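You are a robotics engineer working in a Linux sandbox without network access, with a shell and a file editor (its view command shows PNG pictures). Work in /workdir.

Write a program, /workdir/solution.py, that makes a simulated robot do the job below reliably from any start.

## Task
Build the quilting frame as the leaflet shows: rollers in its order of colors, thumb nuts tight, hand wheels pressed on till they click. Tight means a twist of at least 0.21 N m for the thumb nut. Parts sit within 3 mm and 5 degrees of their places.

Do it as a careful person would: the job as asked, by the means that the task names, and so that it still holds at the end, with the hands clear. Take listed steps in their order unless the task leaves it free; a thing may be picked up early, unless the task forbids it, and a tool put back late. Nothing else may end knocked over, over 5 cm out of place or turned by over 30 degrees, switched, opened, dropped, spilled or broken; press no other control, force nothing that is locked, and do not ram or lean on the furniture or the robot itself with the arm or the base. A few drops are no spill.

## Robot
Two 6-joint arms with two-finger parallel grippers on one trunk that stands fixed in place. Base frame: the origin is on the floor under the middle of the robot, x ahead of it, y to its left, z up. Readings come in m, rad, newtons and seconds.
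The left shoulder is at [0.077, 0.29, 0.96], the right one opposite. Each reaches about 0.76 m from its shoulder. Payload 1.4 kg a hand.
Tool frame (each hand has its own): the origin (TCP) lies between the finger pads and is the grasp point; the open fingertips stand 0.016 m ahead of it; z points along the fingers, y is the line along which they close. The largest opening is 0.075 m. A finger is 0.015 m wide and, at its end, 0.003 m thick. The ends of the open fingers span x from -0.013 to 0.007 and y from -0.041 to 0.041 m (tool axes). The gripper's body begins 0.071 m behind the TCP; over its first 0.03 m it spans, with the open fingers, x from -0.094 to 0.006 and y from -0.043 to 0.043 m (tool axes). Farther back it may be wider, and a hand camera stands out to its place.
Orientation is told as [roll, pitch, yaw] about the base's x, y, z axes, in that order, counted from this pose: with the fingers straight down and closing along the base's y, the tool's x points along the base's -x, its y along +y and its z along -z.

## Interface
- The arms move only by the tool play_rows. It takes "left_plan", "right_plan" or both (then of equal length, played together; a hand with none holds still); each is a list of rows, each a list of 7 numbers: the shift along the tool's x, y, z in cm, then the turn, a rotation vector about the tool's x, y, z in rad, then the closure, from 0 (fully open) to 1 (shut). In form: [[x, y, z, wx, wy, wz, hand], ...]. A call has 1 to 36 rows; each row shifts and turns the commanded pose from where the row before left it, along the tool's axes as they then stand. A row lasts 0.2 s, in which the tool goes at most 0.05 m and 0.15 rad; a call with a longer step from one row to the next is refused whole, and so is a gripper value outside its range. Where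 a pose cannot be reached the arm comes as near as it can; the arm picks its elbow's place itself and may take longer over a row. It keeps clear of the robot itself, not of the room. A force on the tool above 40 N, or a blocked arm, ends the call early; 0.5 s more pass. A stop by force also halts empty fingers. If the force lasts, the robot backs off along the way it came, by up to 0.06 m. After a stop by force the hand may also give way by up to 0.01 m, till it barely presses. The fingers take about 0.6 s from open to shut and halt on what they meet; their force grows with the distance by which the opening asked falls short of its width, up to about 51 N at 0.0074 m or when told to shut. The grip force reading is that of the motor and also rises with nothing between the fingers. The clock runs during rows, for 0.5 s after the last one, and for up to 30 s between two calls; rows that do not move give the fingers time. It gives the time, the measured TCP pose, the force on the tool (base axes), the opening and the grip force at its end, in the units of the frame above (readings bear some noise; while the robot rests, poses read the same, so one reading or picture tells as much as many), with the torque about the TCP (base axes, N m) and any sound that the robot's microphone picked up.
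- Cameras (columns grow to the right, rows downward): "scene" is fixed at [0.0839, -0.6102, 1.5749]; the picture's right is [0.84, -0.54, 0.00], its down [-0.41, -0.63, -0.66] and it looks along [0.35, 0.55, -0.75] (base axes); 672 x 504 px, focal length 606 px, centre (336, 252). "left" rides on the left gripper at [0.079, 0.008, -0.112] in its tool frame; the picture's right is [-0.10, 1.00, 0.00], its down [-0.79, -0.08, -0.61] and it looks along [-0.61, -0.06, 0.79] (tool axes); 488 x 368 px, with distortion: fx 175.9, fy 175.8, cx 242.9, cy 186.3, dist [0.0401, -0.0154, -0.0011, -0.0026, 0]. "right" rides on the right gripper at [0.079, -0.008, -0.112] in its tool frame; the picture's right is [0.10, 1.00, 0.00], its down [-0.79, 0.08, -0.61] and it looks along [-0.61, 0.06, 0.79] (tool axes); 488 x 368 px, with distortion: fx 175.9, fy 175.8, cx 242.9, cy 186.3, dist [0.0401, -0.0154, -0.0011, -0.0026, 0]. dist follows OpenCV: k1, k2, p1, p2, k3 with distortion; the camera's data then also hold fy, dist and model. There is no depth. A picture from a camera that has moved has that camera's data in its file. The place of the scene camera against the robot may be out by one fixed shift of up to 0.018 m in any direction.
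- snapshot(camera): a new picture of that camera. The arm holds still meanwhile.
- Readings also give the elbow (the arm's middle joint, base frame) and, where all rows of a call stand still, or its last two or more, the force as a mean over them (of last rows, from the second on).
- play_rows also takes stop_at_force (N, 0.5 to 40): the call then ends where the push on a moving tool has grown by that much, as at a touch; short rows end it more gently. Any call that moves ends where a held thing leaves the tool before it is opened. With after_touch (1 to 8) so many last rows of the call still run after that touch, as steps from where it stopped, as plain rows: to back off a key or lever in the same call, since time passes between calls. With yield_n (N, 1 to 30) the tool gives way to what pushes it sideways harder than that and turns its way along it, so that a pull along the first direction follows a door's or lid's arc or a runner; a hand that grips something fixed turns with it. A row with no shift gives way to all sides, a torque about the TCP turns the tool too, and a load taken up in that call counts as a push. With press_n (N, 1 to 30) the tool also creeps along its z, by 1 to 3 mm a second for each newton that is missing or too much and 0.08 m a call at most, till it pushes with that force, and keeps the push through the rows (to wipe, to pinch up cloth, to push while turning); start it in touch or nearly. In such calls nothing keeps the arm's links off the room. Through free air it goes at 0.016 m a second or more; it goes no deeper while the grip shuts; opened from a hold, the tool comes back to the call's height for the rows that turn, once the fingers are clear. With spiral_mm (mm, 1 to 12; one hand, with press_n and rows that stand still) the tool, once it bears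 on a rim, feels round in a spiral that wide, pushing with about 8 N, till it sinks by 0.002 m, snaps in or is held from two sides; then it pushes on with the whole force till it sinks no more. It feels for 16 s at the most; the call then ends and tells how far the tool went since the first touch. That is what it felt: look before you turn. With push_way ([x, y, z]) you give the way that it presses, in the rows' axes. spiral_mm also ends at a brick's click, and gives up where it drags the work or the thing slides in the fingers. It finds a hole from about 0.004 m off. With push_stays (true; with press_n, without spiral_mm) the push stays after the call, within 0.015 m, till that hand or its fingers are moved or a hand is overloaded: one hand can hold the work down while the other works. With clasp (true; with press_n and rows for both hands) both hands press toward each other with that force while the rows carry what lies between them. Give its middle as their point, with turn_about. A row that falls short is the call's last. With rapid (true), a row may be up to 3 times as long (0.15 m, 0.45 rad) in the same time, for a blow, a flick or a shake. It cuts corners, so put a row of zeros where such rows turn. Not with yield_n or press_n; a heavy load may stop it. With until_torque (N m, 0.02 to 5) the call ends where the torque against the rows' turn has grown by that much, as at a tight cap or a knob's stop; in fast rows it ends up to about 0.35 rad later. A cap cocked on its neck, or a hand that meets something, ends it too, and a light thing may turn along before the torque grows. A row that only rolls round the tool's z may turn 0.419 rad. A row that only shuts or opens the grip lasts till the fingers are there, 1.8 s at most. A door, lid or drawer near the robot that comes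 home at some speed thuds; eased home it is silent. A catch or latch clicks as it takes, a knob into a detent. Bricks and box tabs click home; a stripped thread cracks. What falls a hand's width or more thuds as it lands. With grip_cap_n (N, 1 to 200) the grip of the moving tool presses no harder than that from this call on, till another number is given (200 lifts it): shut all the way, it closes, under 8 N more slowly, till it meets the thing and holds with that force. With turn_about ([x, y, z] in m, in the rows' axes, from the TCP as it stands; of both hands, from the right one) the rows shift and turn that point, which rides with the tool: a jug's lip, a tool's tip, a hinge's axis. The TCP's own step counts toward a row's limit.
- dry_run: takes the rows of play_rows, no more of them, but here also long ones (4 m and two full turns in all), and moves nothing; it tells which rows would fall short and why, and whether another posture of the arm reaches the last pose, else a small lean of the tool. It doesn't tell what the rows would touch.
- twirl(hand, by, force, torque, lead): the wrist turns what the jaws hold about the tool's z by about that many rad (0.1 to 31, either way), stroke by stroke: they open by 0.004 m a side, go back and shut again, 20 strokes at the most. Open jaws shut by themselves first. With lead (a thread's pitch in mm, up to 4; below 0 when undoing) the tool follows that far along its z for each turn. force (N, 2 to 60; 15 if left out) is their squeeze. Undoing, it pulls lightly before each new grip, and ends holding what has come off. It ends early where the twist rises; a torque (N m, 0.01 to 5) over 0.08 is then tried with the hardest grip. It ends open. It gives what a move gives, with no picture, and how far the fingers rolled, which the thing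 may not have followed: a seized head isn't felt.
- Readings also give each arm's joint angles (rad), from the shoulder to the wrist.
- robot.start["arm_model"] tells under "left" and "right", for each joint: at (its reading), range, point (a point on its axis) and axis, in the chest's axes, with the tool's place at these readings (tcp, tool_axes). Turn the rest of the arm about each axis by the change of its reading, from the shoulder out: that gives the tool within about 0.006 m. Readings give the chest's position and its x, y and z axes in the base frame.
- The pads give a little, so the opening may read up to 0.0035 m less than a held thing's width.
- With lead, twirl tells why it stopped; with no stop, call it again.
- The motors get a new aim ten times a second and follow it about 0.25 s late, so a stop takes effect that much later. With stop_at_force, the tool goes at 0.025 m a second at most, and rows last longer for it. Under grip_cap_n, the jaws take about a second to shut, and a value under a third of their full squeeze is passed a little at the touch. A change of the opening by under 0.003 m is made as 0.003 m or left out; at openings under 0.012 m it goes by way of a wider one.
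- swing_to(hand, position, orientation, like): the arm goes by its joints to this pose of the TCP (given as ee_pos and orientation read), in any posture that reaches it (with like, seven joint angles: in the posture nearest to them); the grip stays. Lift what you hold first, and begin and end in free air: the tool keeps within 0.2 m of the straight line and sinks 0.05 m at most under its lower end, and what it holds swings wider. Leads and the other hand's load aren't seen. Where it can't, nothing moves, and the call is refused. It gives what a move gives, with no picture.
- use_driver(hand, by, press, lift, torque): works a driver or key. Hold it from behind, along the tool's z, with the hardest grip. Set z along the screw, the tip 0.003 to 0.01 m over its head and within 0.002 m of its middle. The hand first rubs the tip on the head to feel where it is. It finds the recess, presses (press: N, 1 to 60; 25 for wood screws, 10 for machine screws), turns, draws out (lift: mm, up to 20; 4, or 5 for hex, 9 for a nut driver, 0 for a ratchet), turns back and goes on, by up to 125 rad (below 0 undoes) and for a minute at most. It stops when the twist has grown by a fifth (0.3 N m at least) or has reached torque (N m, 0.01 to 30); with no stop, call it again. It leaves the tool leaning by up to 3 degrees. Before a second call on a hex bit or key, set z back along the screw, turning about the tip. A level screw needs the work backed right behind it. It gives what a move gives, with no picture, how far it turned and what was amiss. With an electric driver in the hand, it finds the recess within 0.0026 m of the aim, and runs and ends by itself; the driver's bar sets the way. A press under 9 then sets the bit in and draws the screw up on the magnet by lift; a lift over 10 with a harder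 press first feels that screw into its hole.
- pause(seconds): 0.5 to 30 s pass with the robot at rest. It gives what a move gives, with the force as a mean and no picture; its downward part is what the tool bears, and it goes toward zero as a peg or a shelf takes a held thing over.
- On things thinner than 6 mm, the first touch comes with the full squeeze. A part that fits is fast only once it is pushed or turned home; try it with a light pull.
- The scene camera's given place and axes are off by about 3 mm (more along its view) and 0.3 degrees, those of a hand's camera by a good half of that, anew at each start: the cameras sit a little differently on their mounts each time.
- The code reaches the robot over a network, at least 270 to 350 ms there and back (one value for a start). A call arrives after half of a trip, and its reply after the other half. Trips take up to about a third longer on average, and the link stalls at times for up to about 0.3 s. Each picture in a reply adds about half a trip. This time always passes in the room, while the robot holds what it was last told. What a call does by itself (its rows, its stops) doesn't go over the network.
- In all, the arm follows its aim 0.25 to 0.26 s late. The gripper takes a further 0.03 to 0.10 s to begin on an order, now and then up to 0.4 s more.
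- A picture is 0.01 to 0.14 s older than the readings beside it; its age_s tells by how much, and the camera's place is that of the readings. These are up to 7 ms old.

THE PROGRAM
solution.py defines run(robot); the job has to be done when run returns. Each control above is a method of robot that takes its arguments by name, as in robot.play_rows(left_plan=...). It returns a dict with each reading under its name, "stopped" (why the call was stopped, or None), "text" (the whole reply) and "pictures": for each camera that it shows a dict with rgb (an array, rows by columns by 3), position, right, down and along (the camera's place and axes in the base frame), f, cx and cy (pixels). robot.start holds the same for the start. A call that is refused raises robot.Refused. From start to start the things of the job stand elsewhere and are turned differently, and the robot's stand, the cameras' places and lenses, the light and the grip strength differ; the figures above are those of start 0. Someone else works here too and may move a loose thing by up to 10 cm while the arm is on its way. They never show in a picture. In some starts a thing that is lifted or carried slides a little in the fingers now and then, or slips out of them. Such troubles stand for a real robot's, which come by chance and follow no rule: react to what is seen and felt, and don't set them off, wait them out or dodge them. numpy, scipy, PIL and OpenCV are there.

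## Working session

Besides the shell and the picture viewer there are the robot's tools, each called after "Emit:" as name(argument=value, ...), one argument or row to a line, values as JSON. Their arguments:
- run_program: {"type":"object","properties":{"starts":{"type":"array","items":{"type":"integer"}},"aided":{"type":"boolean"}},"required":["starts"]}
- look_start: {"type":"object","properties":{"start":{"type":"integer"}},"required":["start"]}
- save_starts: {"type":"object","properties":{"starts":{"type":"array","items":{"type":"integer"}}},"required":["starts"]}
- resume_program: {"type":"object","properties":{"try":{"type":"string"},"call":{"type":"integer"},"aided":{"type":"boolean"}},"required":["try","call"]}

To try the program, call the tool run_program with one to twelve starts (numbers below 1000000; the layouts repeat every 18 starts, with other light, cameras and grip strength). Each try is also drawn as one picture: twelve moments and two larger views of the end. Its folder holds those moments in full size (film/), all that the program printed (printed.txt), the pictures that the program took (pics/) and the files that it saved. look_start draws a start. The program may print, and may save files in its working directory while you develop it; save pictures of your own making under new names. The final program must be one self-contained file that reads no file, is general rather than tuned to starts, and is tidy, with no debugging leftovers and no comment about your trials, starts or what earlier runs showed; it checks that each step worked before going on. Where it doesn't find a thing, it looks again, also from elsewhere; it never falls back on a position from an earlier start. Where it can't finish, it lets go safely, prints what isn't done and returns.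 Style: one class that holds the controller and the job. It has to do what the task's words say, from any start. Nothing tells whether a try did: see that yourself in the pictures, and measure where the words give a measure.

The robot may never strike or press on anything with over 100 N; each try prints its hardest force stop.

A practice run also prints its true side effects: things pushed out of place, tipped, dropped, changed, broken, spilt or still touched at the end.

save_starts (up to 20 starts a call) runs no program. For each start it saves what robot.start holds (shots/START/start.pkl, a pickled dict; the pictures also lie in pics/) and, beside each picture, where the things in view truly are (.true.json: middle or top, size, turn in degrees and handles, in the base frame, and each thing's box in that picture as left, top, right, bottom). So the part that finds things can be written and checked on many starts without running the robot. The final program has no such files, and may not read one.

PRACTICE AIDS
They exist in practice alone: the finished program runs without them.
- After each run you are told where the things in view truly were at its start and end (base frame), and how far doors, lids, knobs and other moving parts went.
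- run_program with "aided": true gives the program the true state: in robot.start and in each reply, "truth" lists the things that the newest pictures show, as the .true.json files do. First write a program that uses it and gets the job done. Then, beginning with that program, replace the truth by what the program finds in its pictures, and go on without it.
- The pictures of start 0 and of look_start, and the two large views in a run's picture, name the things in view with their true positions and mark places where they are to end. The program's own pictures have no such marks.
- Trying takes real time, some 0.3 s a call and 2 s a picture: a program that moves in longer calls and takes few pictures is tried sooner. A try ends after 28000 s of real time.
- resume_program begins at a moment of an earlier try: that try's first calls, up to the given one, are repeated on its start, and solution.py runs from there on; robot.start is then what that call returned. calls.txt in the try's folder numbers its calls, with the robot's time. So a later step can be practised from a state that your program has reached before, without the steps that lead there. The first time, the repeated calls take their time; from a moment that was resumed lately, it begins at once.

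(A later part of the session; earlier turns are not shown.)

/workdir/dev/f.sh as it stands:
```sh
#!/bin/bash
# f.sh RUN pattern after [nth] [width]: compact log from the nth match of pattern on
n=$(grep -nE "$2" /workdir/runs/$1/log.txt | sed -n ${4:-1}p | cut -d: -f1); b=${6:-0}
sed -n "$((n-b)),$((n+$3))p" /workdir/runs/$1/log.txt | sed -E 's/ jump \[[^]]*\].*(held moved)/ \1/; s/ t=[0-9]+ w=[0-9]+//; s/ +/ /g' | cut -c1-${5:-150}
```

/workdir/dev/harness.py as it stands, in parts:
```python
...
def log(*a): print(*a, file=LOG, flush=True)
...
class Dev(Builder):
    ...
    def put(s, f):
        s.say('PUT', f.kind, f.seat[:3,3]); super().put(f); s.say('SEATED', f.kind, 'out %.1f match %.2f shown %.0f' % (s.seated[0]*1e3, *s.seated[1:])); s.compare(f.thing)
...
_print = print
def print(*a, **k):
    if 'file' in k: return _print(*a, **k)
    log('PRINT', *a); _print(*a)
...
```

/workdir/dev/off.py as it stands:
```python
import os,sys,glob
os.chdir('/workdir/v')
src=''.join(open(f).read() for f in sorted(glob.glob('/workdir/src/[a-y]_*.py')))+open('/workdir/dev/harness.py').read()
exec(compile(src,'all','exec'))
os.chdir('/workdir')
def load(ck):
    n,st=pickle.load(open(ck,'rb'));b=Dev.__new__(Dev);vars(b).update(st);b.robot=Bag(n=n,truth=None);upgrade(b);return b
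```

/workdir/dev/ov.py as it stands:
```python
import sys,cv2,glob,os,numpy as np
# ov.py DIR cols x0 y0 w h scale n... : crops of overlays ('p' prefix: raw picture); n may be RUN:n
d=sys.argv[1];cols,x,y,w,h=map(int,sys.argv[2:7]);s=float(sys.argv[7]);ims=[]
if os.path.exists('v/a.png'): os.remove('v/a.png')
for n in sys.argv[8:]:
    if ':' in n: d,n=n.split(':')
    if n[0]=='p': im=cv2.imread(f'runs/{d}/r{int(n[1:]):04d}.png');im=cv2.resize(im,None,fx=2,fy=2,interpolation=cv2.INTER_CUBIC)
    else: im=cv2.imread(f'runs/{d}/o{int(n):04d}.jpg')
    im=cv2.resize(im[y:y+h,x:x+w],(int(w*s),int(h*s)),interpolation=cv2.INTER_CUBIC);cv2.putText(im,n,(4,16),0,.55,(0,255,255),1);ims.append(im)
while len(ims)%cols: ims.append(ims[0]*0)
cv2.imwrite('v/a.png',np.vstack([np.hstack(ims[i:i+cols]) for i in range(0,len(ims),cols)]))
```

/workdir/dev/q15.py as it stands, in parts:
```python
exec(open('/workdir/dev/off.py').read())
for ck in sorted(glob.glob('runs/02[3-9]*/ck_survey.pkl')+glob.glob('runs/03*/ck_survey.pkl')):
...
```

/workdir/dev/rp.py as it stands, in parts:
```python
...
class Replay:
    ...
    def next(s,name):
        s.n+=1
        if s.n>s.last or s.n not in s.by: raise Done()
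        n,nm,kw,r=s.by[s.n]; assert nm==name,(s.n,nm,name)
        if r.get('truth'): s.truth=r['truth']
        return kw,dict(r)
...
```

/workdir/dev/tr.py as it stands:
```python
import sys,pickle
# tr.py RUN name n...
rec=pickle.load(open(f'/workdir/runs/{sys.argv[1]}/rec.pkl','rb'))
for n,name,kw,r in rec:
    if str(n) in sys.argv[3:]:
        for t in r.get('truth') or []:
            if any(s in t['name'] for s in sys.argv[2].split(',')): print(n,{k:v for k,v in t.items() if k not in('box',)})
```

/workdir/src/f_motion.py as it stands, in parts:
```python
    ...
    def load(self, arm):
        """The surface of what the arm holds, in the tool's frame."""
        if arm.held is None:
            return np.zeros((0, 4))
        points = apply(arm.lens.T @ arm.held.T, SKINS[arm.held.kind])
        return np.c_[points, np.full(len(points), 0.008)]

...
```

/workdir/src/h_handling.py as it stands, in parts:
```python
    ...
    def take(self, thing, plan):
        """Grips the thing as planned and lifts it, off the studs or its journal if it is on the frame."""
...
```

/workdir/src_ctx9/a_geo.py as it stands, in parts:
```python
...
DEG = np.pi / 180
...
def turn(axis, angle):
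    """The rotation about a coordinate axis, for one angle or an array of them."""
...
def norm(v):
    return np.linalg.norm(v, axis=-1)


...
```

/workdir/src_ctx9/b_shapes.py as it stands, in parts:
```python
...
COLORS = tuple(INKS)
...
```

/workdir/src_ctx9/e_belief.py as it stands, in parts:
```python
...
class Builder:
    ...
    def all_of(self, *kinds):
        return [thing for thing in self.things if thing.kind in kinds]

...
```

View /workdir/v/a.png

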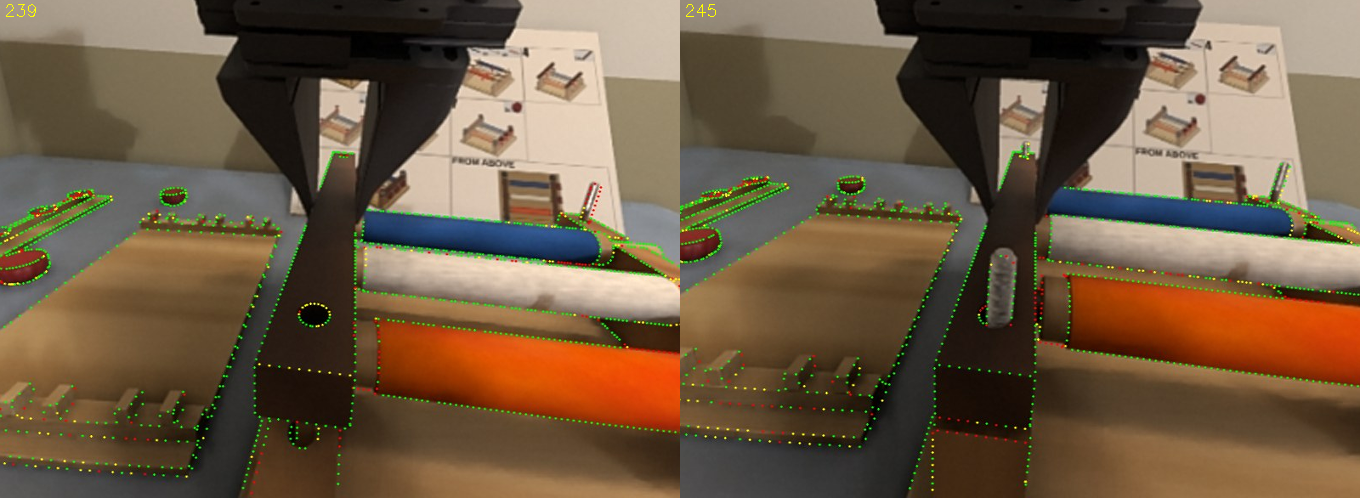

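```bash
cd /workdir && cat > dev/q16.py <<'E'
import pickle,re,sys,numpy as np
# truth of the rail at each catch
for run in sys.argv[1:]:
    L=open(f'runs/{run}/log.txt').read().split('\n'); rec={r[0]:r[3] for r in pickle.load(open(f'runs/{run}/rec.pkl','rb'))}
    for i,l in enumerate(L):
        if 'rail catches' in l:
            n=int(re.match(r'\[(\d+)',L[i-1]).group(1)); m=n
            while not rec[m].get('truth'): m-=1
            tr=rec[m]['truth']; b=[t for t in tr if t['name']=='frame base'][0]; a=np.radians(b['yaw']+90); R=np.array([[np.cos(a),np.sin(a)],[-np.sin(a),np.cos(a)]])
            f=lambda t:(1e3*R@np.subtract(t['centre'],b['centre'])[:2]).round(1)
            k=max(j for j in range(i) if 'steer' in L[j]); put=[x for x in L[:i] if 'PUT' in x][-1]
            print(run[4:],n,m,put.split('[')[-1][:12],[(f(t)[1],t['foot_top_z'],t['tilt']) for t in tr if 'rail' in t['name'] and t['centre'][2]>.821],'ch',[f(t)[1] for t in tr if 'cheek' in t['name']],'ro',[round(f(t)[1]+6.4,1) for t in tr if 'roller' in t['name']],re.sub(' +',' ',L[k].split('err')[1]))
E
python3 dev/q16.py 029_start77 | sed 's/np.float64//g' | head -12 | cut -c1-220;  python3 dev/q16.py 029_start{74,76,78,80,82} 027_start{53,42} | sed 's/np.float64//g'| cut -c1-220
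```

```text
start77 245 245 0.    0.1    [((101.0), [0.814, 0.834], 2)] ch [(-100.0), (102.0)] ro [(-1.6), (2.4), (0.4)]  [ 1.8 1. 3.4 -0.3 -1.3 -0.1] F [3.8, 3.8, 4.1] z 94.7
start77 263 263 0.    0.1    [((100.0), [0.814, 0.834], 2)] ch [(-101.0), (101.0)] ro [(-2.6), (1.4), (-0.6)]  [ 2.2 -0.3 2.9 -0.6 -1.4 -0.1] F [3.4, 5.4, 4.9] z 94.3
start77 281 281 0.    0.1    [((101.0), [0.814, 0.834], 2)] ch [(-101.0), (101.0)] ro [(-2.6), (1.4), (-0.6)]  [ 1.4 0.3 4.1 -0.8 -1.3 -0.1] F [2.8, 4.9, 6.2] z 95.7
start77 293 293 0.    0.1    [((100.9), [0.845, 0.859], 0)] ch [(-101.0), (101.0)] ro [(-2.6), (1.4), (-0.6)]  [ 0.8 -0.5 4.9 -0.3 -0.2 0.1] F [-0.8, 2.6, 12.6] z 121.9
start77 332 332 0.    0.1    [((100.0), [0.815, 0.833], 1)] ch [(-101.0), (101.0)] ro [(-2.6), (1.4), (-0.6)]  [ 1.8 0.2 4.8 0.1 -0.9 -0.4] F [1.6, 5.6, 6.0] z 96.4
start77 350 350 0.    0.1    [((101.0), [0.814, 0.833], 1)] ch [(-101.0), (101.0)] ro [(-2.6), (1.4), (-0.6)]  [ 0.4 0.7 4.6 -0.4 -1. 0. ] F [3.0, 6.3, 4.8] z 96.1
start77 368 368 0.    0.1    [((101.0), [0.815, 0.833], 1)] ch [(-101.0), (101.0)] ro [(-2.6), (1.4), (-0.6)]  [ 1.4 0.5 4.5 -0.1 -0.8 -0.1] F [2.9, 4.8, 3.9] z 96.0
start77 386 386 0.    0.1    [((101.0), [0.814, 0.833], 2)] ch [(-101.0), (101.0)] ro [(-2.6), (1.4), (-0.6)]  [ 1.1 0.4 4.7 -0.6 -1.1 -0.3] F [-0.4, 3.9, 6.2] z 96.1
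start77 425 425 0.    0.1    [((100.0), [0.814, 0.834], 2)] ch [(-101.0), (101.0)] ro [(-2.6), (1.4), (-0.6)]  [ 2.4 0.4 4.7 -0.2 -1.4 -0.4] F [2.9, 5.7, 3.6] z 96.3
start77 443 443 0.    0.1    [((101.0), [0.815, 0.833], 1)] ch [(-101.0), (101.0)] ro [(-2.6), (1.4), (0.4)]  [ 1.3 0.4 4.8 -0.2 -0.9 -0.1] F [1.3, 2.2, 4.1] z 96.5
start77 459 459 0.    0.1    [((100.0), [0.814, 0.833], 2)] ch [(-101.0), (101.0)] ro [(-2.6), (1.4), (0.4)]  [ 1.9 -3.7 3.4 -1. -1.1 -0.6] F [0.8, 3.6, 10.4] z 94.9
start77 477 477 0.    0.1    [((101.0), [0.815, 0.833], 1)] ch [(-101.0), (101.0)] ro [(-2.6), (1.4), (0.4)]  [ 1.1 0.6 4.8 -0.5 -1. -0.1] F [1.9, 5.2, 5.6] z 96.2
start74 239 239 0.    0.1    [((103.6), [0.845, 0.859], 1)] ch [(-99.6), (100.3)] ro [(1.1), (1.3), (1.2)]  [ 3.1 1.8 7.1 0.5 -0.9 -0.3] F [2.4, 4.5, 6.4] z 124.6
start74 251 251 0.    0.1    [((101.3), [0.842, 0.857], 0)] ch [(-99.6), (100.3)] ro [(1.1), (1.3), (1.2)]  [-0.9 -0.6 3.9 -0.2 0.3 0.1] F [-0.1, -0.8, 1.1] z 121.2
start76 262 262 0.    0.1    [((100.6), [0.813, 0.834], 2)] ch [(101.2), (-100.0)] ro [(-0.8), (1.5), (0.2)]  [ 2.8 -0.5 3.3 -0.7 -1.4 -0.6] F [2.8, 7.1, 3.9] z 93.4
start76 274 274 0.    0.1    [((102.4), [0.84, 0.859], 2)] ch [(101.2), (-100.0)] ro [(-0.8), (1.5), (0.2)]  [ 2.3 -1.4 3. -0.6 -1. -0.2] F [1.3, 1.3, 4.7] z 118.5
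start76 286 286 0.    0.1    [((101.0), [0.845, 0.859], 1)] ch [(101.2), (-100.0)] ro [(-0.8), (1.5), (0.2)]  [ 0.9 -0.1 5.9 -0.2 -0.6 -0.2] F [-1.6, 1.6, 10.3] z 121.4
start76 302 302 0.    0.1    [((100.4), [0.816, 0.832], 1)] ch [(101.2), (-100.0)] ro [(-0.8), (1.5), (0.2)]  [ 1.3 -2.2 4.6 -1.2 -0.4 -0.3] F [-6.3, -9.1, -1.0] z 94.5
start76 342 342 0.    0.1    [((101.2), [0.814, 0.834], 2)] ch [(101.2), (-100.0)] ro [(-0.8), (1.5), (0.2)]  [ 1.9 -0.3 4.4 -0.9 -1.1 -0.4] F [3.0, 6.3, 3.6] z 96.2
start76 358 358 0.    0.1    [((100.6), [0.813, 0.834], 2)] ch [(101.2), (-100.0)] ro [(-0.8), (1.5), (0.2)]  [ 0.8 -4.7 2.6 -1.8 -1.1 -0.4] F [1.5, 3.4, 5.6] z 94.4
start78 245 245 0.    0.1    [((101.1), [0.813, 0.832], 1)] ch [(101.0), (-100.0)] ro [(-1.6), (-0.6), (2.4)]  [ 1.7 1. 2.1 -0.3 -1. -0.2] F [4.0, 5.2, 2.7] z 97.6
start80 239 239 0.    0.1    [((98.7), [0.845, 0.859], 0)] ch [(-99.8), (100.6)] ro [(-0.7), (0.3), (0.2)]  [ 1. -1.4 6. -0.2 -0.7 -0.2] F [-5.7, -5.9, 8.4] z 121.8
start80 251 251 0.    0.1    [((97.5), [0.844, 0.859], 0)] ch [(-99.8), (100.6)] ro [(-0.7), (0.3), (0.2)]  [ 0.8 -1.8 5.7 -0.4 -0.7 0.1] F [-1.5, -1.1, 9.3] z 121.6
start82 239 239 0.    0.1    [((100.0), [0.84, 0.855], 0)] ch [(100.0), (-100.0)] ro [(-0.7), (0.4), (1.4)]  [ 0.3 -0.4 3.2 -0. -0.2 -0.4] F [-0.6, -0.7, 1.5] z 120.2
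start53 263 263  0.    -0.1  [((-99.3), [0.845, 0.859], 0)] ch [(100.6), (-99.6)] ro [(0.2), (1.3), (1.4)]  [ 0.4 0.4 5.5 0.4 -0.3 -0.3] F [5.0, 1.1, 15.2] z 121.7
start53 274 274  0.    -0.1  [((-97.9), [0.845, 0.859], 0)] ch [(100.6), (-99.6)] ro [(0.2), (1.3), (1.4)]  [ 0.7 0.2 5. 0.4 -0.1 0.1] F [-0.2, -0.1, 12.2] z 121.1
start42 258 258 0.    0.1    [((101.0), [0.814, 0.834], 2)] ch [(101.0), (-101.0)] ro [(0.4), (1.4), (0.4)]  [ 2.1 -0.1 4.1 -0.3 -1.4 -0.4] F [3.3, 5.4, 2.7] z 94.0
start42 269 269 0.    0.1    [((103.0), [0.845, 0.859], 0)] ch [(101.0), (-101.0)] ro [(0.4), (1.4), (0.4)]  [ 0.9 -0.8 5.7 -0.2 -0.8 -0.2] F [-0.9, -0.3, 12.1] z 121.0
```

```bash
cd /workdir && cat > dev/q17.py <<'E'
exec(open('/workdir/dev/off.py').read())
for d in sorted(glob.glob('runs/029_*')):
    b=load(d+'/ck_k5.pkl'); rec=pickle.load(open(d+'/rec.pkl','rb'))
    L=[l for l in open(d+'/log.txt')]; errs=[]
    for i,l in enumerate(L):
        if 'SEATED' in l and any(c in l for c in COLORS):
            st=[x for x in L[:i] if 'steer' in x][-3:]; errs.append([float(x.split('[')[2].split()[1]) for x in st])
    acc={}
    for n,_,_,r in rec:
        if b.robot.n<=n<b.robot.n+40 and r.get('truth'):
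            tr={t['name']:t for t in r['truth']}
            if 'frame base' in tr:
                B=tr['frame base']; a=(B['yaw']+90)*DEG
                for c in COLORS:
                    if c+' roller' in tr: acc.setdefault(c,[]).append((turn(Z,-a)[:2,:2]@np.subtract(tr[c+' roller']['centre'],B['centre'])[:2])[1]*1e3+6.4)
    b2=load(d+'/ck_k6.pkl') if os.path.exists(d+'/ck_k6.pkl') else b
    _print(d[-2:],'true',np.array([np.mean(acc[c]) for c in COLORS]).round(1),'bel',np.array([b.all_of(c)[0].T[1,3]*1e3 for c in COLORS]).round(1),np.array([b2.all_of(c)[0].T[1,3]*1e3 for c in COLORS]).round(1),errs)
E
python3 dev/q17.py
```

```text
72 true [-0.5 -1.   0.1] bel [-0.6  0.1 -0. ] [-0.7 -0.2  0.7] [[0.2, -0.8, -0.4], [-0.2, -0.1, 0.0], [0.1, 0.8, 1.0]]
73 true [ 0.1  0.4 -1. ] bel [-0.4  0.7 -0. ] [-0.4  0.8 -0.1] [[0.4, 0.7, 1.4], [0.5, 0.5, 1.1], [-0.3, -1.0, -0.1]]
74 true [1.2 1.  0.7] bel [ 0.2 -0.   0. ] [0.7 0.9 1. ] [[-0.8, -0.4, 0.4], [-0.4, 0.4, 0.6], [-0.3, -0.0, 0.2]]
75 true [-0.5  0.7 -0.3] bel [ 0.1 -0.4  0. ] [ 0.1 -0.3  0.5] [[0.6, 0.1, 0.0], [0.2, -1.4, -0.6], [1.0, 0.9, 0.6]]
76 true [0.3 1.1 0.6] bel [0.7 0.5 0. ] [-0.7  1.3  1.4] [[-0.3, -0.3, 0.1], [-1.2, -0.4, 0.1], [0.7, 1.2, 0.8]]
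77 true [-1.3  1.6  0.9] bel [-1.3  1.   0. ] [-1.3  1.   0. ] [[0.2, -0.7, -0.7], [-0.5, 0.5, 0.8], [0.2, 0.8, 0.9]]
78 true [-0.9 -0.4  2.1] bel [-0.3 -0.2  0. ] [-0.5 -0.7  2.3] [[0.6, -0.0, -0.5], [1.3, 0.7, 0.2], [0.4, 0.1, 0.4]]
79 true [-0.8  0.1  1.7] bel [0.1 0.2 0. ] [-0.1  0.6  1.3] [[0.8, 0.1, 0.4], [1.5, 1.1, 0.6], [-0.6, 0.6, -0.1]]
80 true [0.  0.6 0.1] bel [0.7 0.2 0. ] [0.8 0.8 0.5] [[-0.4, 0.3, 0.6], [0.4, 0.3, 0.5], [1.0, 0.4, 0.7]]
81 true [ 0.   1.  -1.3] bel [ 0.3  0.3 -0. ] [ 0.2  0.9 -0.4] [[0.4, 0.7, 0.0], [1.3, 0.4, 0.5], [-0.3, -1.2, -0.9]]
82 true [-0.4 -0.1  0.6] bel [-0.6 -0.5 -0. ] [-0.8 -0.5  0.9] [[1.1, 0.3, 0.3], [0.6, 0.0, -0.1], [0.7, 0.4, 0.1]]
83 true [0.5 0.8 1. ] bel [ 0.4  0.3 -0. ] [1.1 0.6 1.7] [[0.2, -0.1, 0.2], [0.5, 0.7, 0.5], [0.5, 0.3, 0.6]]
```

```bash
cd /workdir && dev/f.sh 029_start75 "PUT washer" 34 1 200 | grep -v "HELD\|look.*held moved" ; python3 dev/tr.py 029_start75 washer 306 309 312 315 316 317 318 319 320| cut -c1-200 | head -20
```

```text
[296] PUT washer [0.093 0.1 0.087]
[296] TAKE washer [0.561 0.45 0.755] left merit 0.82 [-6.309 0. 10.011] w 22 tilt 35
[299] look 299 left jump [ 0.157 -0.493 0.777 0.126 -0.162 0.016] cr8/172 st9/89 wh8/30 wh9/15 wa8/47 wa9/27 wa7/18
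[301] steer l err [-0.5 -0. -0.1 0. -0.2 -0.3] F [0.0, -0.5, 1.6] z 38.0
[302] look 302 left jump [ 0.047 -1.037 0.78 0.094 0.042 -0.029] cr7/125 st9/102 wh9/34 wh6/32 wa10/10 wa6/45 wa7/27 wa8/12
[303] steer l err [ 0.8 -0.4 1.1 0.2 -0.4 -0.3] F [1.1, -0.1, 1.7] z 32.7
[304] steer l err [ 1.2 0.1 0.2 0.1 -0.4 -0.3] F [-3.8, -1.3, 1.9] z 25.2
[305] jaws [('l', 0, 0.0206, 53.2)]
[307] truth washer belief-true [ 9.7 -0.1 -1.2] yaw 18.7 [0.551, 0.45, 0.823] 11.0 0 [0.822, 0.824]
[310] steer l err [-1. -1. -0.9 -0.2 -0. 0.2] F [2.4, -2.1, 1.6] z 127.7
[311] steer l err [-0.6 -0.7 2.3 -0.2 -0. 0.2] F [-1.5, 0.8, 0.9] z 126.9
[313] steer l err [ 2. -0.1 3.5 -0.3 -0.5 0.2] F [-8.8, 3.4, -0.9] z 125.1
[314] steer l err [-0.9 1. -0.4 -0. 0.3 0.2] F [-6.8, 3.0, -0.2] z 118.3
[315] steer l err [-0.5 0.6 -0.7 0. 0.4 0.2] F [-10.0, 3.9, -0.3] z 114.9
[316] steer l err [ 2.1 -1.1 3.1 -0.4 -0.5 0.1] F [7.3, -3.1, 2.7] z 115.7
[317] steer l err [ 2.5 -1.2 5. -0.5 -0.8 0. ] F [4.2, -1.3, 5.7] z 114.7
[319] steer l err [ 3.8 -0.7 7.1 -0.5 -1.1 0.1] F [-8.1, 4.3, 4.6] z 113.7
PRINT The washer catches on its way in.
 !! 321 play_rows stopped in row 3 (left hand): it sank and bears again, or is held from two sides; the commanded pose is now the measured one {}
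[322] FEEL [103.811 100.524 97.231] [[0.0063, -0.0007, -0.006]]
[322] truth washer belief-true [7.9 1.2 4. ] yaw -22.7 [0.629, 0.059, 0.841] -48.0 32 [0.833, 0.849]
[323] jaws [('l', 0.032, 0.0324, 0.1)]
[325] look 325 left jump [-0.415 -0.06 -0.552 0.028 0.098 -0.069] ba7/33 bl9/190 ch6/40 ch5/35 ra7/54 ra8/45 cr8/124 wh7/8 nu8/10 nu8/15 wa2/21
[327] look 327 left jump [ 0.488 0.742 -0.568 0.083 0.088 0.104] ba7/31 bl10/132 ch3/38 ch5/46 ra6/68 ra8/69 cr8/141 wh7/148 nu8/11 nu8/15 wa4/13
[327] SEATED washer out -0.7 match 0.38 shown 13
306 {'name': 'washer', 'centre': [0.444, 0.427, 0.756], 'size': [0.022, 0.022, 0.002], 'yaw': 11.0, 'tilt': 0, 'foot_top_z': [0.755, 0.757]}
306 {'name': 'washer', 'centre': [0.497, 0.437, 0.756], 'size': [0.022, 0.022, 0.002], 'yaw': 11.0, 'tilt': 0, 'foot_top_z': [0.755, 0.757]}
306 {'name': 'washer', 'centre': [0.551, 0.449, 0.823], 'size': [0.022, 0.022, 0.002], 'yaw': 11.0, 'tilt': 0, 'foot_top_z': [0.822, 0.824]}
306 {'name': 'washer', 'centre': [0.603, 0.459, 0.756], 'size': [0.022, 0.022, 0.002], 'yaw': 11.0, 'tilt': 0, 'foot_top_z': [0.755, 0.757]}
309 {'name': 'washer', 'centre': [0.444, 0.427, 0.756], 'size': [0.022, 0.022, 0.002], 'yaw': 11.0, 'tilt': 0, 'foot_top_z': [0.755, 0.757]}
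309 {'name': 'washer', 'centre': [0.497, 0.437, 0.756], 'size': [0.022, 0.022, 0.002], 'yaw': 11.0, 'tilt': 0, 'foot_top_z': [0.755, 0.757]}
309 {'name': 'washer', 'centre': [0.621, 0.058, 0.874], 'size': [0.022, 0.022, 0.002], 'yaw': -29.0, 'tilt': 1, 'foot_top_z': [0.873, 0.875]}
309 {'name': 'washer', 'centre': [0.603, 0.459, 0.756], 'size': [0.022, 0.022, 0.002], 'yaw': 11.0, 'tilt': 0, 'foot_top_z': [0.755, 0.757]}
312 {'name': 'washer', 'centre': [0.444, 0.427, 0.756], 'size': [0.022, 0.022, 0.002], 'yaw': 11.0, 'tilt': 0, 'foot_top_z': [0.755, 0.757]}
312 {'name': 'washer', 'centre': [0.497, 0.437, 0.756], 'size': [0.022, 0.022, 0.002], 'yaw': 11.0, 'tilt': 0, 'foot_top_z': [0.755, 0.757]}
312 {'name': 'washer', 'centre': [0.619, 0.062, 0.858], 'size': [0.022, 0.022, 0.002], 'yaw': -29.0, 'tilt': 0, 'foot_top_z': [0.857, 0.859]}
312 {'name': 'washer', 'centre': [0.603, 0.459, 0.756], 'size': [0.022, 0.022, 0.002], 'yaw': 11.0, 'tilt': 0, 'foot_top_z': [0.755, 0.757]}
315 {'name': 'washer', 'centre': [0.444, 0.427, 0.756], 'size': [0.022, 0.022, 0.002], 'yaw': 11.0, 'tilt': 0, 'foot_top_z': [0.755, 0.757]}
315 {'name': 'washer', 'centre': [0.497, 0.437, 0.756], 'size': [0.022, 0.022, 0.002], 'yaw': 11.0, 'tilt': 0, 'foot_top_z': [0.755, 0.757]}
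315 {'name': 'washer', 'centre': [0.618, 0.062, 0.846], 'size': [0.022, 0.022, 0.002], 'yaw': -29.0, 'tilt': 1, 'foot_top_z': [0.845, 0.847]}
315 {'name': 'washer', 'centre': [0.603, 0.459, 0.756], 'size': [0.022, 0.022, 0.002], 'yaw': 11.0, 'tilt': 0, 'foot_top_z': [0.755, 0.757]}
316 {'name': 'washer', 'centre': [0.444, 0.427, 0.756], 'size': [0.022, 0.022, 0.002], 'yaw': 11.0, 'tilt': 0, 'foot_top_z': [0.755, 0.757]}
316 {'name': 'washer', 'centre': [0.497, 0.437, 0.756], 'size': [0.022, 0.022, 0.002], 'yaw': 11.0, 'tilt': 0, 'foot_top_z': [0.755, 0.757]}
316 {'name': 'washer', 'centre': [0.621, 0.061, 0.846], 'size': [0.022, 0.022, 0.002], 'yaw': -29.0, 'tilt': 0, 'foot_top_z': [0.845, 0.847]}
316 {'name': 'washer', 'centre': [0.603, 0.459, 0.756], 'size': [0.022, 0.022, 0.002], 'yaw': 11.0, 'tilt': 0, 'foot_top_z': [0.755, 0.757]}
```

```bash
cd /workdir && grep -h "FEEL" runs/029_start*/log.txt | cut -c1-250; for s in 72 73 74 75 76 78 79 80 81 82; do echo -n "$s: "; grep -E "PUT (washer|nut|wheel)|catches|Mishap|SEATED (wa|nu|wh)" runs/029_start$s/log.txt | sed -E 's/.*PUT (..).*/\1/; s/PRINT The.*/c/; s/PRINT Mishap.*/M/; s/.*SEATED.*/|/' | tr '\n' ' '; echo; done
```

```text
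[329 t=729 w=906] FEEL [ 103.698 -106.746   87.672] [[0.0034, -0.0043, -0.0177]]
[569 t=1296 w=1776] FEEL [-97.144 101.521 102.336] [[-0.0072, 0.0017, -0.0001]]
[350 t=783 w=931] FEEL [ 101.567 -104.236   90.856] [[0.0019, -0.0016, -0.0158]]
[376 t=836 w=1013] FEEL [-91.099  99.953  94.385] [[0.0007, -0.0016, -0.0097]]
[738 t=1742 w=2526] FEEL [ 94.492 -99.875  95.837] [[-0.0031, 0.0002, -0.0094]]
[322 t=763 w=926] FEEL [103.811 100.524  97.231] [[0.0063, -0.0007, -0.006]]
[1095 t=2736 w=4155] FEEL [   0.884 -113.338   66.855] [[0.0005, 0.0126, -0.002]]
[1161 t=2900 w=4412] FEEL [ -56.145 -112.759   67.47 ] [[0.0015, 0.0129, 0.0023]]
[460 t=1046 w=1229] FEEL [  93.855 -100.653   87.557] [[-0.0044, 0.0019, -0.0188]]
[512 t=1154 w=1360] FEEL [ -91.662 -100.779   91.775] [[-0.0003, -0.0025, -0.013]]
[776 t=1820 w=2352] FEEL [-91.694 102.276  94.29 ] [[-0.0004, 0.0035, -0.0101]]
[1213 t=3066 w=4753] FEEL [  62.922 -107.028   65.359] [[0.0024, 0.0016, -0.0019]]
[1280 t=3239 w=5098] FEEL [   3.631 -111.013   66.337] [[0.0032, 0.0126, -0.0016]]
[445 t=1033 w=1224] FEEL [ 89.243 102.311  91.093] [[-0.0035, -0.0014, -0.0006]]
[952 t=2351 w=3596] FEEL [-80.931 -88.163  90.177] [[0.0015, 0.0015, -0.0112]]
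[353 t=814 w=983] FEEL [106.467 -98.443  96.629] [[0.0072, 0.0038, -0.0106]]
[1147 t=2870 w=4490] FEEL [ -57.933 -112.917   67.892] [[0.0, 0.0127, 0.001]]
[356 t=806 w=966] FEEL [-91.263  98.349  93.632] [[0.0015, -0.0034, -0.0108]]
[1111 t=2792 w=4407] FEEL [ -57.349 -112.789   66.621] [[0.0017, 0.0129, 0.0013]]
[315 t=694 w=844] FEEL [ 94.61  100.257  95.038] [[-0.0029, 0.0008, -0.0106]]
[341 t=758 w=934] FEEL [ 106.778 -101.397   90.643] [[0.0086, 0.0006, -0.0158]]
[1192 t=3061 w=4765] FEEL [ -48.601 -123.707   62.1  ] [[0.006, -0.0003, -0.0018]]
[1205 t=3096 w=4953] FEEL [ -52.896 -124.053   70.064] [[0.0021, 0.0002, 0.0073]]
[1220 t=3134 w=5160] FEEL [ -47.218 -123.908   69.741] [[0.006, -0.0003, 0.0059]]
[1235 t=3172 w=5365] FEEL [ -47.091 -124.07    64.97 ] [[0.0069, -0.0005, 0.0038]]
[1278 t=3285 w=5657] FEEL [ -64.54  -125.442   63.635] [[-0.006, 0.0005, -0.001]]
[1291 t=3321 w=5864] FEEL [ -65.429 -125.353   64.24 ] [[-0.0076, 0.0005, 0.0008]]
[1304 t=3348 w=5993] FEEL [ -51.267 -124.469   75.387] [[0.0061, -0.0007, 0.0098]]
[1317 t=3374 w=6125] FEEL [ -49.432 -124.147   74.768] [[0.0074, -0.0005, 0.008]]
[1361 t=3483 w=6329] FEEL [ -52.663 -124.995   74.116] [[0.0062, -0.0003, 0.0085]]
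[1376 t=3520 w=6483] FEEL [ -48.697 -122.023   82.697] [[0.0036, 0.0016, 0.0126]]
[1449 t=3680 w=6892] FEEL [ -48.167 -122.15    80.344] [[0.0066, 0.0014, 0.0101]]
[1458 t=3698 w=6967] FEEL [ -61.865 -122.134   86.642] [[-0.0084, 0.0119, 0.0045]]
[1466 t=3713 w=7026] FEEL [ -55.912 -134.908   87.217] [[-0.0021, 0.003, 0.0043]]
[1475 t=3728 w=7055] FEEL [ -54.695 -132.531   87.156] [[-0.0012, 0.0014, 0.0051]]
[1522 t=3842 w=7236] FEEL [ -51.131 -122.465   74.247] [[0.0079, -0.0001, 0.0087]]
[1537 t=3877 w=7404] FEEL [ -51.077 -120.555   84.278] [[0.0065, 0.0014, 0.0125]]
[1545 t=3892 w=7476] FEEL [ -48.858 -131.551   91.952] [[0.003, 0.007, 0.0054]]
72: | wa | wa c | wa | wa | nu | nu c | nu | nu | wh M wh M wh M wh M wh M wh M wh M 
73: M | wa | wa c | wa c | wa | nu | nu | nu | nu | wh | wh | wh | 
74: | c c wa | wa | wa | wa | nu | nu | nu c | nu | wh | wh M wh | wh | 
75: | wa c | wa | wa | wa | nu | nu | nu | nu | wh | wh c | wh c | 
76: | c c c c M c c wa | wa c | wa | wa c | M M M nu | nu c | nu M nu | nu | wh c | wh c | wh | 
78: | c wa | wa | wa | wa | M nu c | nu | nu | M M M M M nu M nu M nu c M nu M nu M nu M nu M 
79: c | wa | wa | wa | wa | nu | nu | nu | nu | wh M wh | wh | wh | 
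80: | c c wa | wa c | wa | wa | nu | nu | nu | nu | wh | wh | wh c | 
81: | wa | wa | wa c | wa | nu | nu | nu | nu | wh | wh | wh c | 
82: | c wa c | wa c | wa | wa | nu | nu | nu | nu | wh M wh M wh | wh M wh | wh c c c c M wh c c c c M wh c c M wh c c c c M wh c c c M M M 
```

```bash
cd /workdir && cat > dev/q18.py <<'E'
import pickle,re,sys,numpy as np,glob
np.set_printoptions(precision=1,suppress=True,legacy='1.25',linewidth=200)
kind,name,tip=sys.argv[1],{'washer':'washer','nut':'thumb nut'}[sys.argv[1]],.845
rows=[]
for run in sorted(glob.glob('runs/'+sys.argv[2]+'*')):
    L=open(f'{run}/log.txt').read().split('\n'); rec={r[0]:r[3] for r in pickle.load(open(f'{run}/rec.pkl','rb'))}
    for i,l in enumerate(L):
        if 'PUT '+kind in l:
            j=next((j for j in range(i+1,len(L)) if 'SEATED' in L[j] or 'PUT' in L[j] or 'Mishap' in L[j]),None)
            if j is None or 'SEATED' not in L[j]: continue
            seg=L[i:j]; N=lambda s:int(re.match(r'\[(\d+)',s).group(1)); take=[s for s in seg if 'TAKE' in s][-1]
            k=max(k for k,s in enumerate(seg) if 'HELD' in s and not any('catches' in x for x in seg[:k]))
            st=[s for s in seg[k:] if 'steer' in s]; E=[np.array(s.split('[')[2].split(']')[0].split(),float) for s in st]
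            def pos(n):
                c=[t for t in rec[n].get('truth') or [] if t['name']==name and t['centre'][2]>.82]
                return c
            held=lambda n:max(pos(n),key=lambda t:t['centre'][2]) if pos(n) else None
            tr=[held(N(s)) for s in st[:8]]
            if any(t is None for t in tr[:6]): print(run[-2:],'no truth'); continue
            fin=min(pos(N(L[j])),key=lambda t:np.linalg.norm(np.subtract(t['centre'],tr[3]['centre'])[:2]),default=None)
            if fin is None: print(run[-2:],'no final'); continue
            d=[1e3*np.subtract(t['centre'],fin['centre'])[:2] for t in tr]
            air=[k for k in range(len(tr)) if tr[k]['foot_top_z'][0]>.8452][:5]
            bias=np.mean([E[k][:2]-d[k] for k in air],0); caught=any('catches' in s for s in seg)
            stud=l.split('[')[-1].split()[:2]; print(run[-2:],stud,take.split(']')[2].split()[0],take.split()[-1],'bel-true',bias,'last air',d[air[-1]],'z',tr[air[-1]]['foot_top_z'][0],'errs',*[E[k][:3] for k in range(2,min(6,len(E)))],'C' if caught else '')
            if abs(bias).max()<5: rows.append(bias)
print(np.mean(rows,0),np.std(rows,0))
E
python3 dev/q18.py washer 029 | cut -c1-200
```

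```text
72 ['0.093', '0.1'] left 50 bel-true [ 0.4 -0.4] last air [-1.  1.] z 0.846 errs [-0.5  1.1 -0.9] [-0.4  1.1 -1.4] [-0.   0.4  0.4] [ 0.3  0.3 -0.1] 
72 ['0.093', '-0.1'] left 50 bel-true [  8.4 -10.6] last air [-8.  9.] z 0.846 errs [ 0.5 -0.5 -0.7] [ 0.2 -0.3  0.7] [ 0.5 -0.6  3.3] [ 0.9 -0.9  4.2] C
72 ['-0.093', '0.1'] left 50 bel-true [ 1.4 -0.6] last air [-1.  0.] z 0.847 errs [-1.5  0.5 -0.9] [ 0.3 -0.6  0.2] [ 0.5 -0.4  0.6] [1.6 0.6 0.6] 
72 ['-0.093', '-0.1'] left 30 bel-true [-0.4  1.4] last air [ 1. -2.] z 0.849 errs [ 0.7 -0.3  1. ] [-0.7  0.8 -1.1] [-1.   1.2 -1.7] [-0.9  1.2 -1.1] 
73 ['0.093', '0.1'] left 50 bel-true [ 1.4 -1.5] last air [-2.  1.] z 0.846 errs [0.6 0.1 0.3] [-0.5  0.  -0.1] [ 0.7 -0.4  1.1] [ 1.6 -1.   0.7] 
73 ['0.093', '-0.1'] left 50 bel-true [ 8.  -6.8] last air [-8.  7.] z 0.846 errs [ 1.5 -0.   2.3] [0.2 0.3 0.7] [0.  0.2 0.9] [ 2.  -1.8  3.2] C
73 ['-0.093', '0.1'] left 20 bel-true [ 1.1 -1.1] last air [0. 2.] z 0.848 errs [ 0.9  1.4 -0.7] [ 0.8  0.5 -0.2] [ 0.3  0.8 -0.6] [0.7 0.6 1.9] C
73 ['-0.093', '-0.1'] left 30 bel-true [ 1.2 -1.1] last air [-1.  1.] z 0.846 errs [ 0.4 -0.1  0.4] [-0.   0.3 -0.8] [ 0.5 -0.2  0.4] [ 0.8 -0.5  0.9] 
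74 ['0.093', '0.1'] left 40 bel-true [-0.  -1.3] last air [1. 1.] z 0.848 errs [ 0.4  1.1 -0.3] [ 1.6 -0.1  1.4] [0.1 0.4 1. ] [ 0.6 -0.4 -0.7] 
74 ['0.093', '-0.1'] left 50 bel-true [-0.4 -1.3] last air [0. 2.] z 0.846 errs [-0.1  1.1 -0.9] [-0.3  0.6 -0.6] [0.1 0.1 0.7] [ 0.2 -0.8  0.1] 
74 ['-0.093', '0.1'] left 25 bel-true [ 0.9 -0.3] last air [-1.  0.] z 0.848 errs [-0.7  0.5  0.4] [-0.1 -0.2  1.1] [-0.4 -0.4  0.9] [-0.3 -0.4  0.1] 
74 ['-0.093', '-0.1'] left 20 bel-true [-0.9 -1.4] last air [0. 1.] z 0.848 errs [ 0.8  0.9 -2.3] [-0.6 -0.6  0.7] [-0.4 -0.9 -3.6] [ 0.6 -0.  -0.2] 
75 no final
75 ['0.093', '-0.1'] left 50 bel-true [-1.  -2.4] last air [1. 2.] z 0.846 errs [1.  0.7 0.2] [ 0.4  0.  -0.8] [ 0.4 -0.   1.7] [ 0.3 -0.8  0.8] 
75 ['-0.093', '0.1'] left 20 bel-true [0.3 0.4] last air [0. 0.] z 0.847 errs [-0.   0.6  0.6] [-0.   0.6  0.9] [0.6 0.3 0.1] [0.3 0.1 0.8] 
75 ['-0.093', '-0.1'] left 30 bel-true [-0.9 -1.2] last air [1. 1.] z 0.846 errs [ 0.8 -0.4  1.8] [ 0.3 -0.4  0.3] [ 0.1 -0.1  2.6] [-0.3  0.1  0.4] 
76 ['0.093', '0.1'] left 35 bel-true [ 0.1 -1.6] last air [0. 2.] z 0.846 errs [0.9 0.9 1.8] [ 0.1  0.7 -0.6] [0.3 0.3 1.1] [ 1.6 -0.5  3.6] 
76 ['0.093', '-0.1'] left 50 bel-true [ 0.4 -2.1] last air [0. 3.] z 0.847 errs [1.7 0.7 1.6] [0.7 0.3 0.7] [ 1.6 -0.5  1. ] [ 3.2 -1.9  4.9] C
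76 ['-0.093', '0.1'] left 0 bel-true [ 0.1 -1.1] last air [3. 0.] z 0.848 errs [ 2.4 -0.2  1.8] [ 1.8 -0.6  2.4] [ 2.7 -1.4  3.8] [ 1.1 -0.5  3.1] 
76 ['-0.093', '-0.1'] left 25 bel-true [ 0.5 -1.6] last air [1. 2.] z 0.847 errs [ 1.   1.3 -0.6] [1.6 0.4 0.6] [0.8 1.3 1. ] [0.7 1.3 3.5] C
78 ['0.093', '0.1'] left 30 bel-true [0.2 0.3] last air [ 1. -1.] z 0.846 errs [ 0.4 -0.5  0.4] [-0.3 -0.1 -2.3] [ 1.3 -0.8  1.5] [-1.1  0.2  0.9] 
78 ['0.093', '-0.1'] left 50 bel-true [ 0.4 -1.2] last air [0. 2.] z 0.847 errs [1.2 1.1 0.7] [0.8 0.8 0.6] [-0.1  0.2  1.6] [ 0.3 -0.4 -0.2] 
78 ['-0.093', '0.1'] left 0 bel-true [1.  0.1] last air [ 1. -1.] z 0.848 errs [1.4 0.2 0.7] [ 1.9 -0.2  0.3] [ 0.8 -0.8 -0.5] [ 0.7 -0.7  1.3] 
78 ['-0.093', '-0.1'] left 25 bel-true [-1.  -0.6] last air [ 2. -2.] z 0.846 errs [1.1 0.3 0.6] [ 0.1 -0.2 -1.8] [ 1.3 -2.5  1.6] [ 0.1 -1.   1.2] 
79 ['0.093', '0.1'] left 30 bel-true [ 0.7 -1.1] last air [-1.  1.] z 0.847 errs [0.5 0.1 1. ] [ 0.3 -0.2  0.3] [ 0.4 -0.2  0.3] [ 0.7 -0.6  0.3] 
79 ['0.093', '-0.1'] left 50 bel-true [ 1.3 -1.5] last air [-2.  0.] z 0.847 errs [-1.8 -0.1 -0.9] [-0.4 -1.3  1. ] [ 0.1 -1.3  1.2] [ 0.9 -1.5  1.2] 
79 ['-0.093', '0.1'] left 5 bel-true [-0.4  1. ] last air [ 1. -1.] z 0.848 errs [ 0.8 -0.4 -0.6] [ 0.7 -0.3 -1.6] [ 0.4 -0.  -0.3] [ 0.6 -0.2  0.5] 
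79 ['-0.093', '-0.1'] left 25 bel-true [ 0.6 -1.1] last air [-1.  0.] z 0.847 errs [ 1.4 -1.   2.1] [-0.  -1.   0.6] [-0.3 -0.4 -1.3] [-0.3 -0.1 -2.3] 
80 ['0.093', '0.1'] left 35 bel-true [0.5 0.1] last air [-1.  0.] z 0.85 errs [ 0.1 -0.1 -0.2] [-0.9  0.3  1.5] [-0.3  0.1 -0.3] [-0.4  0.2 -1.6] 
80 ['0.093', '-0.1'] left 50 bel-true [12.8 -0.9] last air [-12.   1.] z 0.847 errs [1.3 0.2 1.3] [0.9 0.6 1.5] [ 1.7 -1.1  1.6] [ 4.  -3.6  4.4] C
80 ['-0.093', '0.1'] left 0 bel-true [1.  0.4] last air [ 0. -1.] z 0.847 errs [ 1.1 -0.6 -0.1] [ 0.7 -0.2  0.4] [ 0.7 -0.3 -0.6] [ 0.4 -0.1 -0.6] 
80 ['-0.093', '-0.1'] left 30 bel-true [0.1 0.5] last air [ 1. -1.] z 0.846 errs [ 0.2 -0.1  0.1] [ 0.5 -0.4 -0.6] [ 0.4 -0.1 -0.1] [0.2 0.2 0.5] 
81 ['0.093', '0.1'] left 30 bel-true [ 0.3 -0.5] last air [2. 0.] z 0.85 errs [ 1.4 -0.7  0.3] [ 0.3 -0.2 -2.3] [ 0.7 -0.4 -0.5] [-0.1 -0.  -0.7] 
81 ['0.093', '-0.1'] left 45 bel-true [-0.9 -2.4] last air [2. 2.] z 0.849 errs [ 2.1 -0.9  2.5] [ 0.3 -0.8  2.2] [ 0.3 -0.7  1.3] [ 0.4 -1.6  0.4] 
81 ['-0.093', '0.1'] left 0 bel-true [ 0.4 -1.1] last air [-1.  2.] z 0.847 errs [0.4 0.8 0.4] [-0.1  1.  -0.6] [-0.2  1.   0.7] [-0.4  0.9  2.8] C
81 ['-0.093', '-0.1'] left 0 bel-true [-0.2  0.1] last air [0. 0.] z 0.847 errs [-0.2 -0.9  1.8] [-0.7 -0.3 -0. ] [-0.3 -0.7  0.6] [-0.9 -0.   0.9] 
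82 ['0.093', '0.1'] left 30 bel-true [-0.  -0.6] last air [ 4. -1.] z 0.846 errs [0.9 0.5 2.1] [0.7 0.2 0.6] [ 3.9 -1.2  1.8] [ 2.8 -1.2  3.2] C
82 ['0.093', '-0.1'] left 50 bel-true [13.6 -2.1] last air [-12.   3.] z 0.85 errs [1.9 1.  1.7] [ 0.6  0.2 -1. ] [ 2.2 -1.5  2.6] [ 2.8 -2.2  3.8] C
82 ['-0.093', '0.1'] left 5 bel-true [0.3 0.7] last air [ 0. -1.] z 0.847 errs [ 1.1 -0.5  1.3] [ 0.9 -0.1  1.5] [ 1.1 -0.2 -0.4] [ 1.2 -0.1  0.3] 
82 ['-0.093', '-0.1'] left 25 bel-true [-0.5  0.4] last air [0. 0.] z 0.847 errs [-0.  -0.5 -0.3] [-0.4  0.1 -0.5] [-0.3 -0.   0.9] [-0.1 -0.4  0.9] 
[ 0.2 -0.7] [0.7 0.9]
```

```bash
cd /workdir && cat > dev/q19.py <<'E'
import re,sys
# q19 kind nth run... : call number of the look before entry
kind,nth=sys.argv[1],int(sys.argv[2]); out=[]
for run in sys.argv[3:]:
    L=open(f'runs/{run}/log.txt').read().split('\n'); i=[i for i,l in enumerate(L) if 'PUT '+kind in l][nth]
    k=next(k for k in range(i,len(L)) if 'HELD' in L[k]); s=next(j for j in range(k,len(L)) if 'steer' in L[j]); j=next(j for j in range(s,len(L)) if ' look ' in L[j])
    out.append(run+':'+L[j].split(' look ')[1].split()[0])
print(*out)
E
python3 dev/ov.py x 3 400 270 180 150 2.5 $(python3 dev/q19.py washer 1 029_start{72,73,74,75,76,81,79,80,82})
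```

```text
(no output)
```

View /workdir/v/a.png

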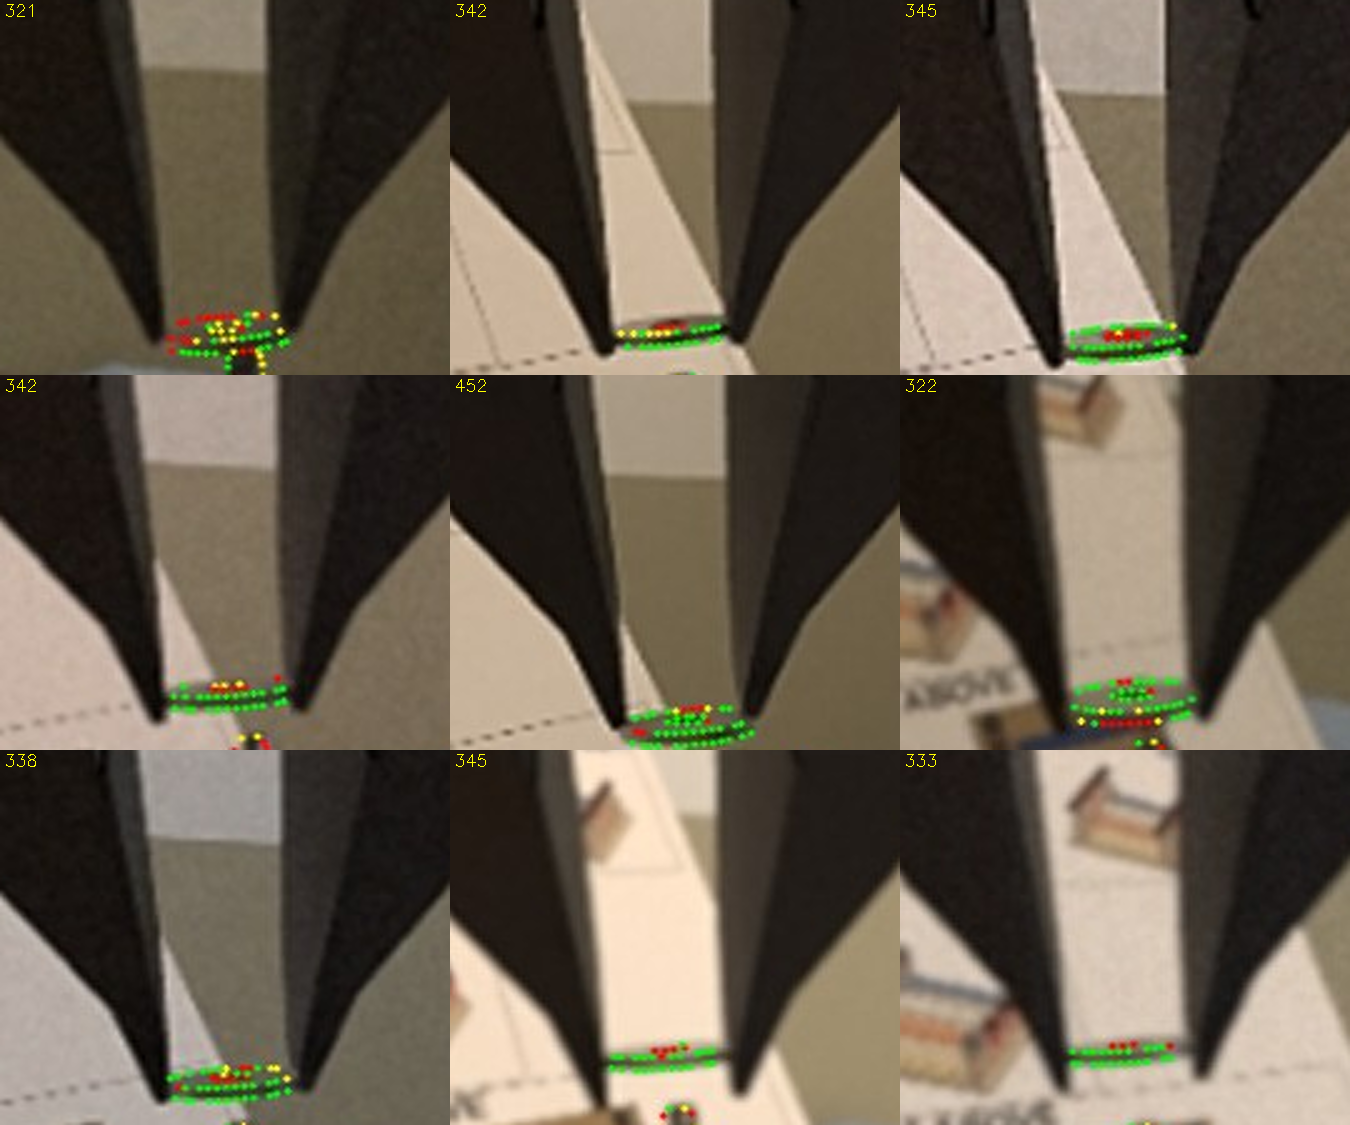

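```bash
cd /workdir && python3 dev/tr.py 029_start75 washer 325 327 | cut -c1-170 | grep -v "0.756"; python3 dev/ov.py 029_start75 2 250 250 450 330 1.5 325 327 029_start72:$(grep -B3 "SEATED washer" runs/029_start72/log.txt | grep " look " | sed -n '2,4p' | tail -1 | awk '{print $5}') 029_start82:$(grep -B1 "SEATED washer" runs/029_start82/log.txt | grep " look " | sed -n 2p | awk '{print $5}')
```

```text
325 {'name': 'washer', 'centre': [0.664, 0.007, 0.741], 'size': [0.022, 0.022, 0.002], 'yaw': 26.0, 'tilt': 0, 'foot_top_z': [0.74, 0.742]}
327 {'name': 'washer', 'centre': [0.664, 0.007, 0.741], 'size': [0.022, 0.022, 0.002], 'yaw': 26.0, 'tilt': 0, 'foot_top_z': [0.74, 0.742]}
```

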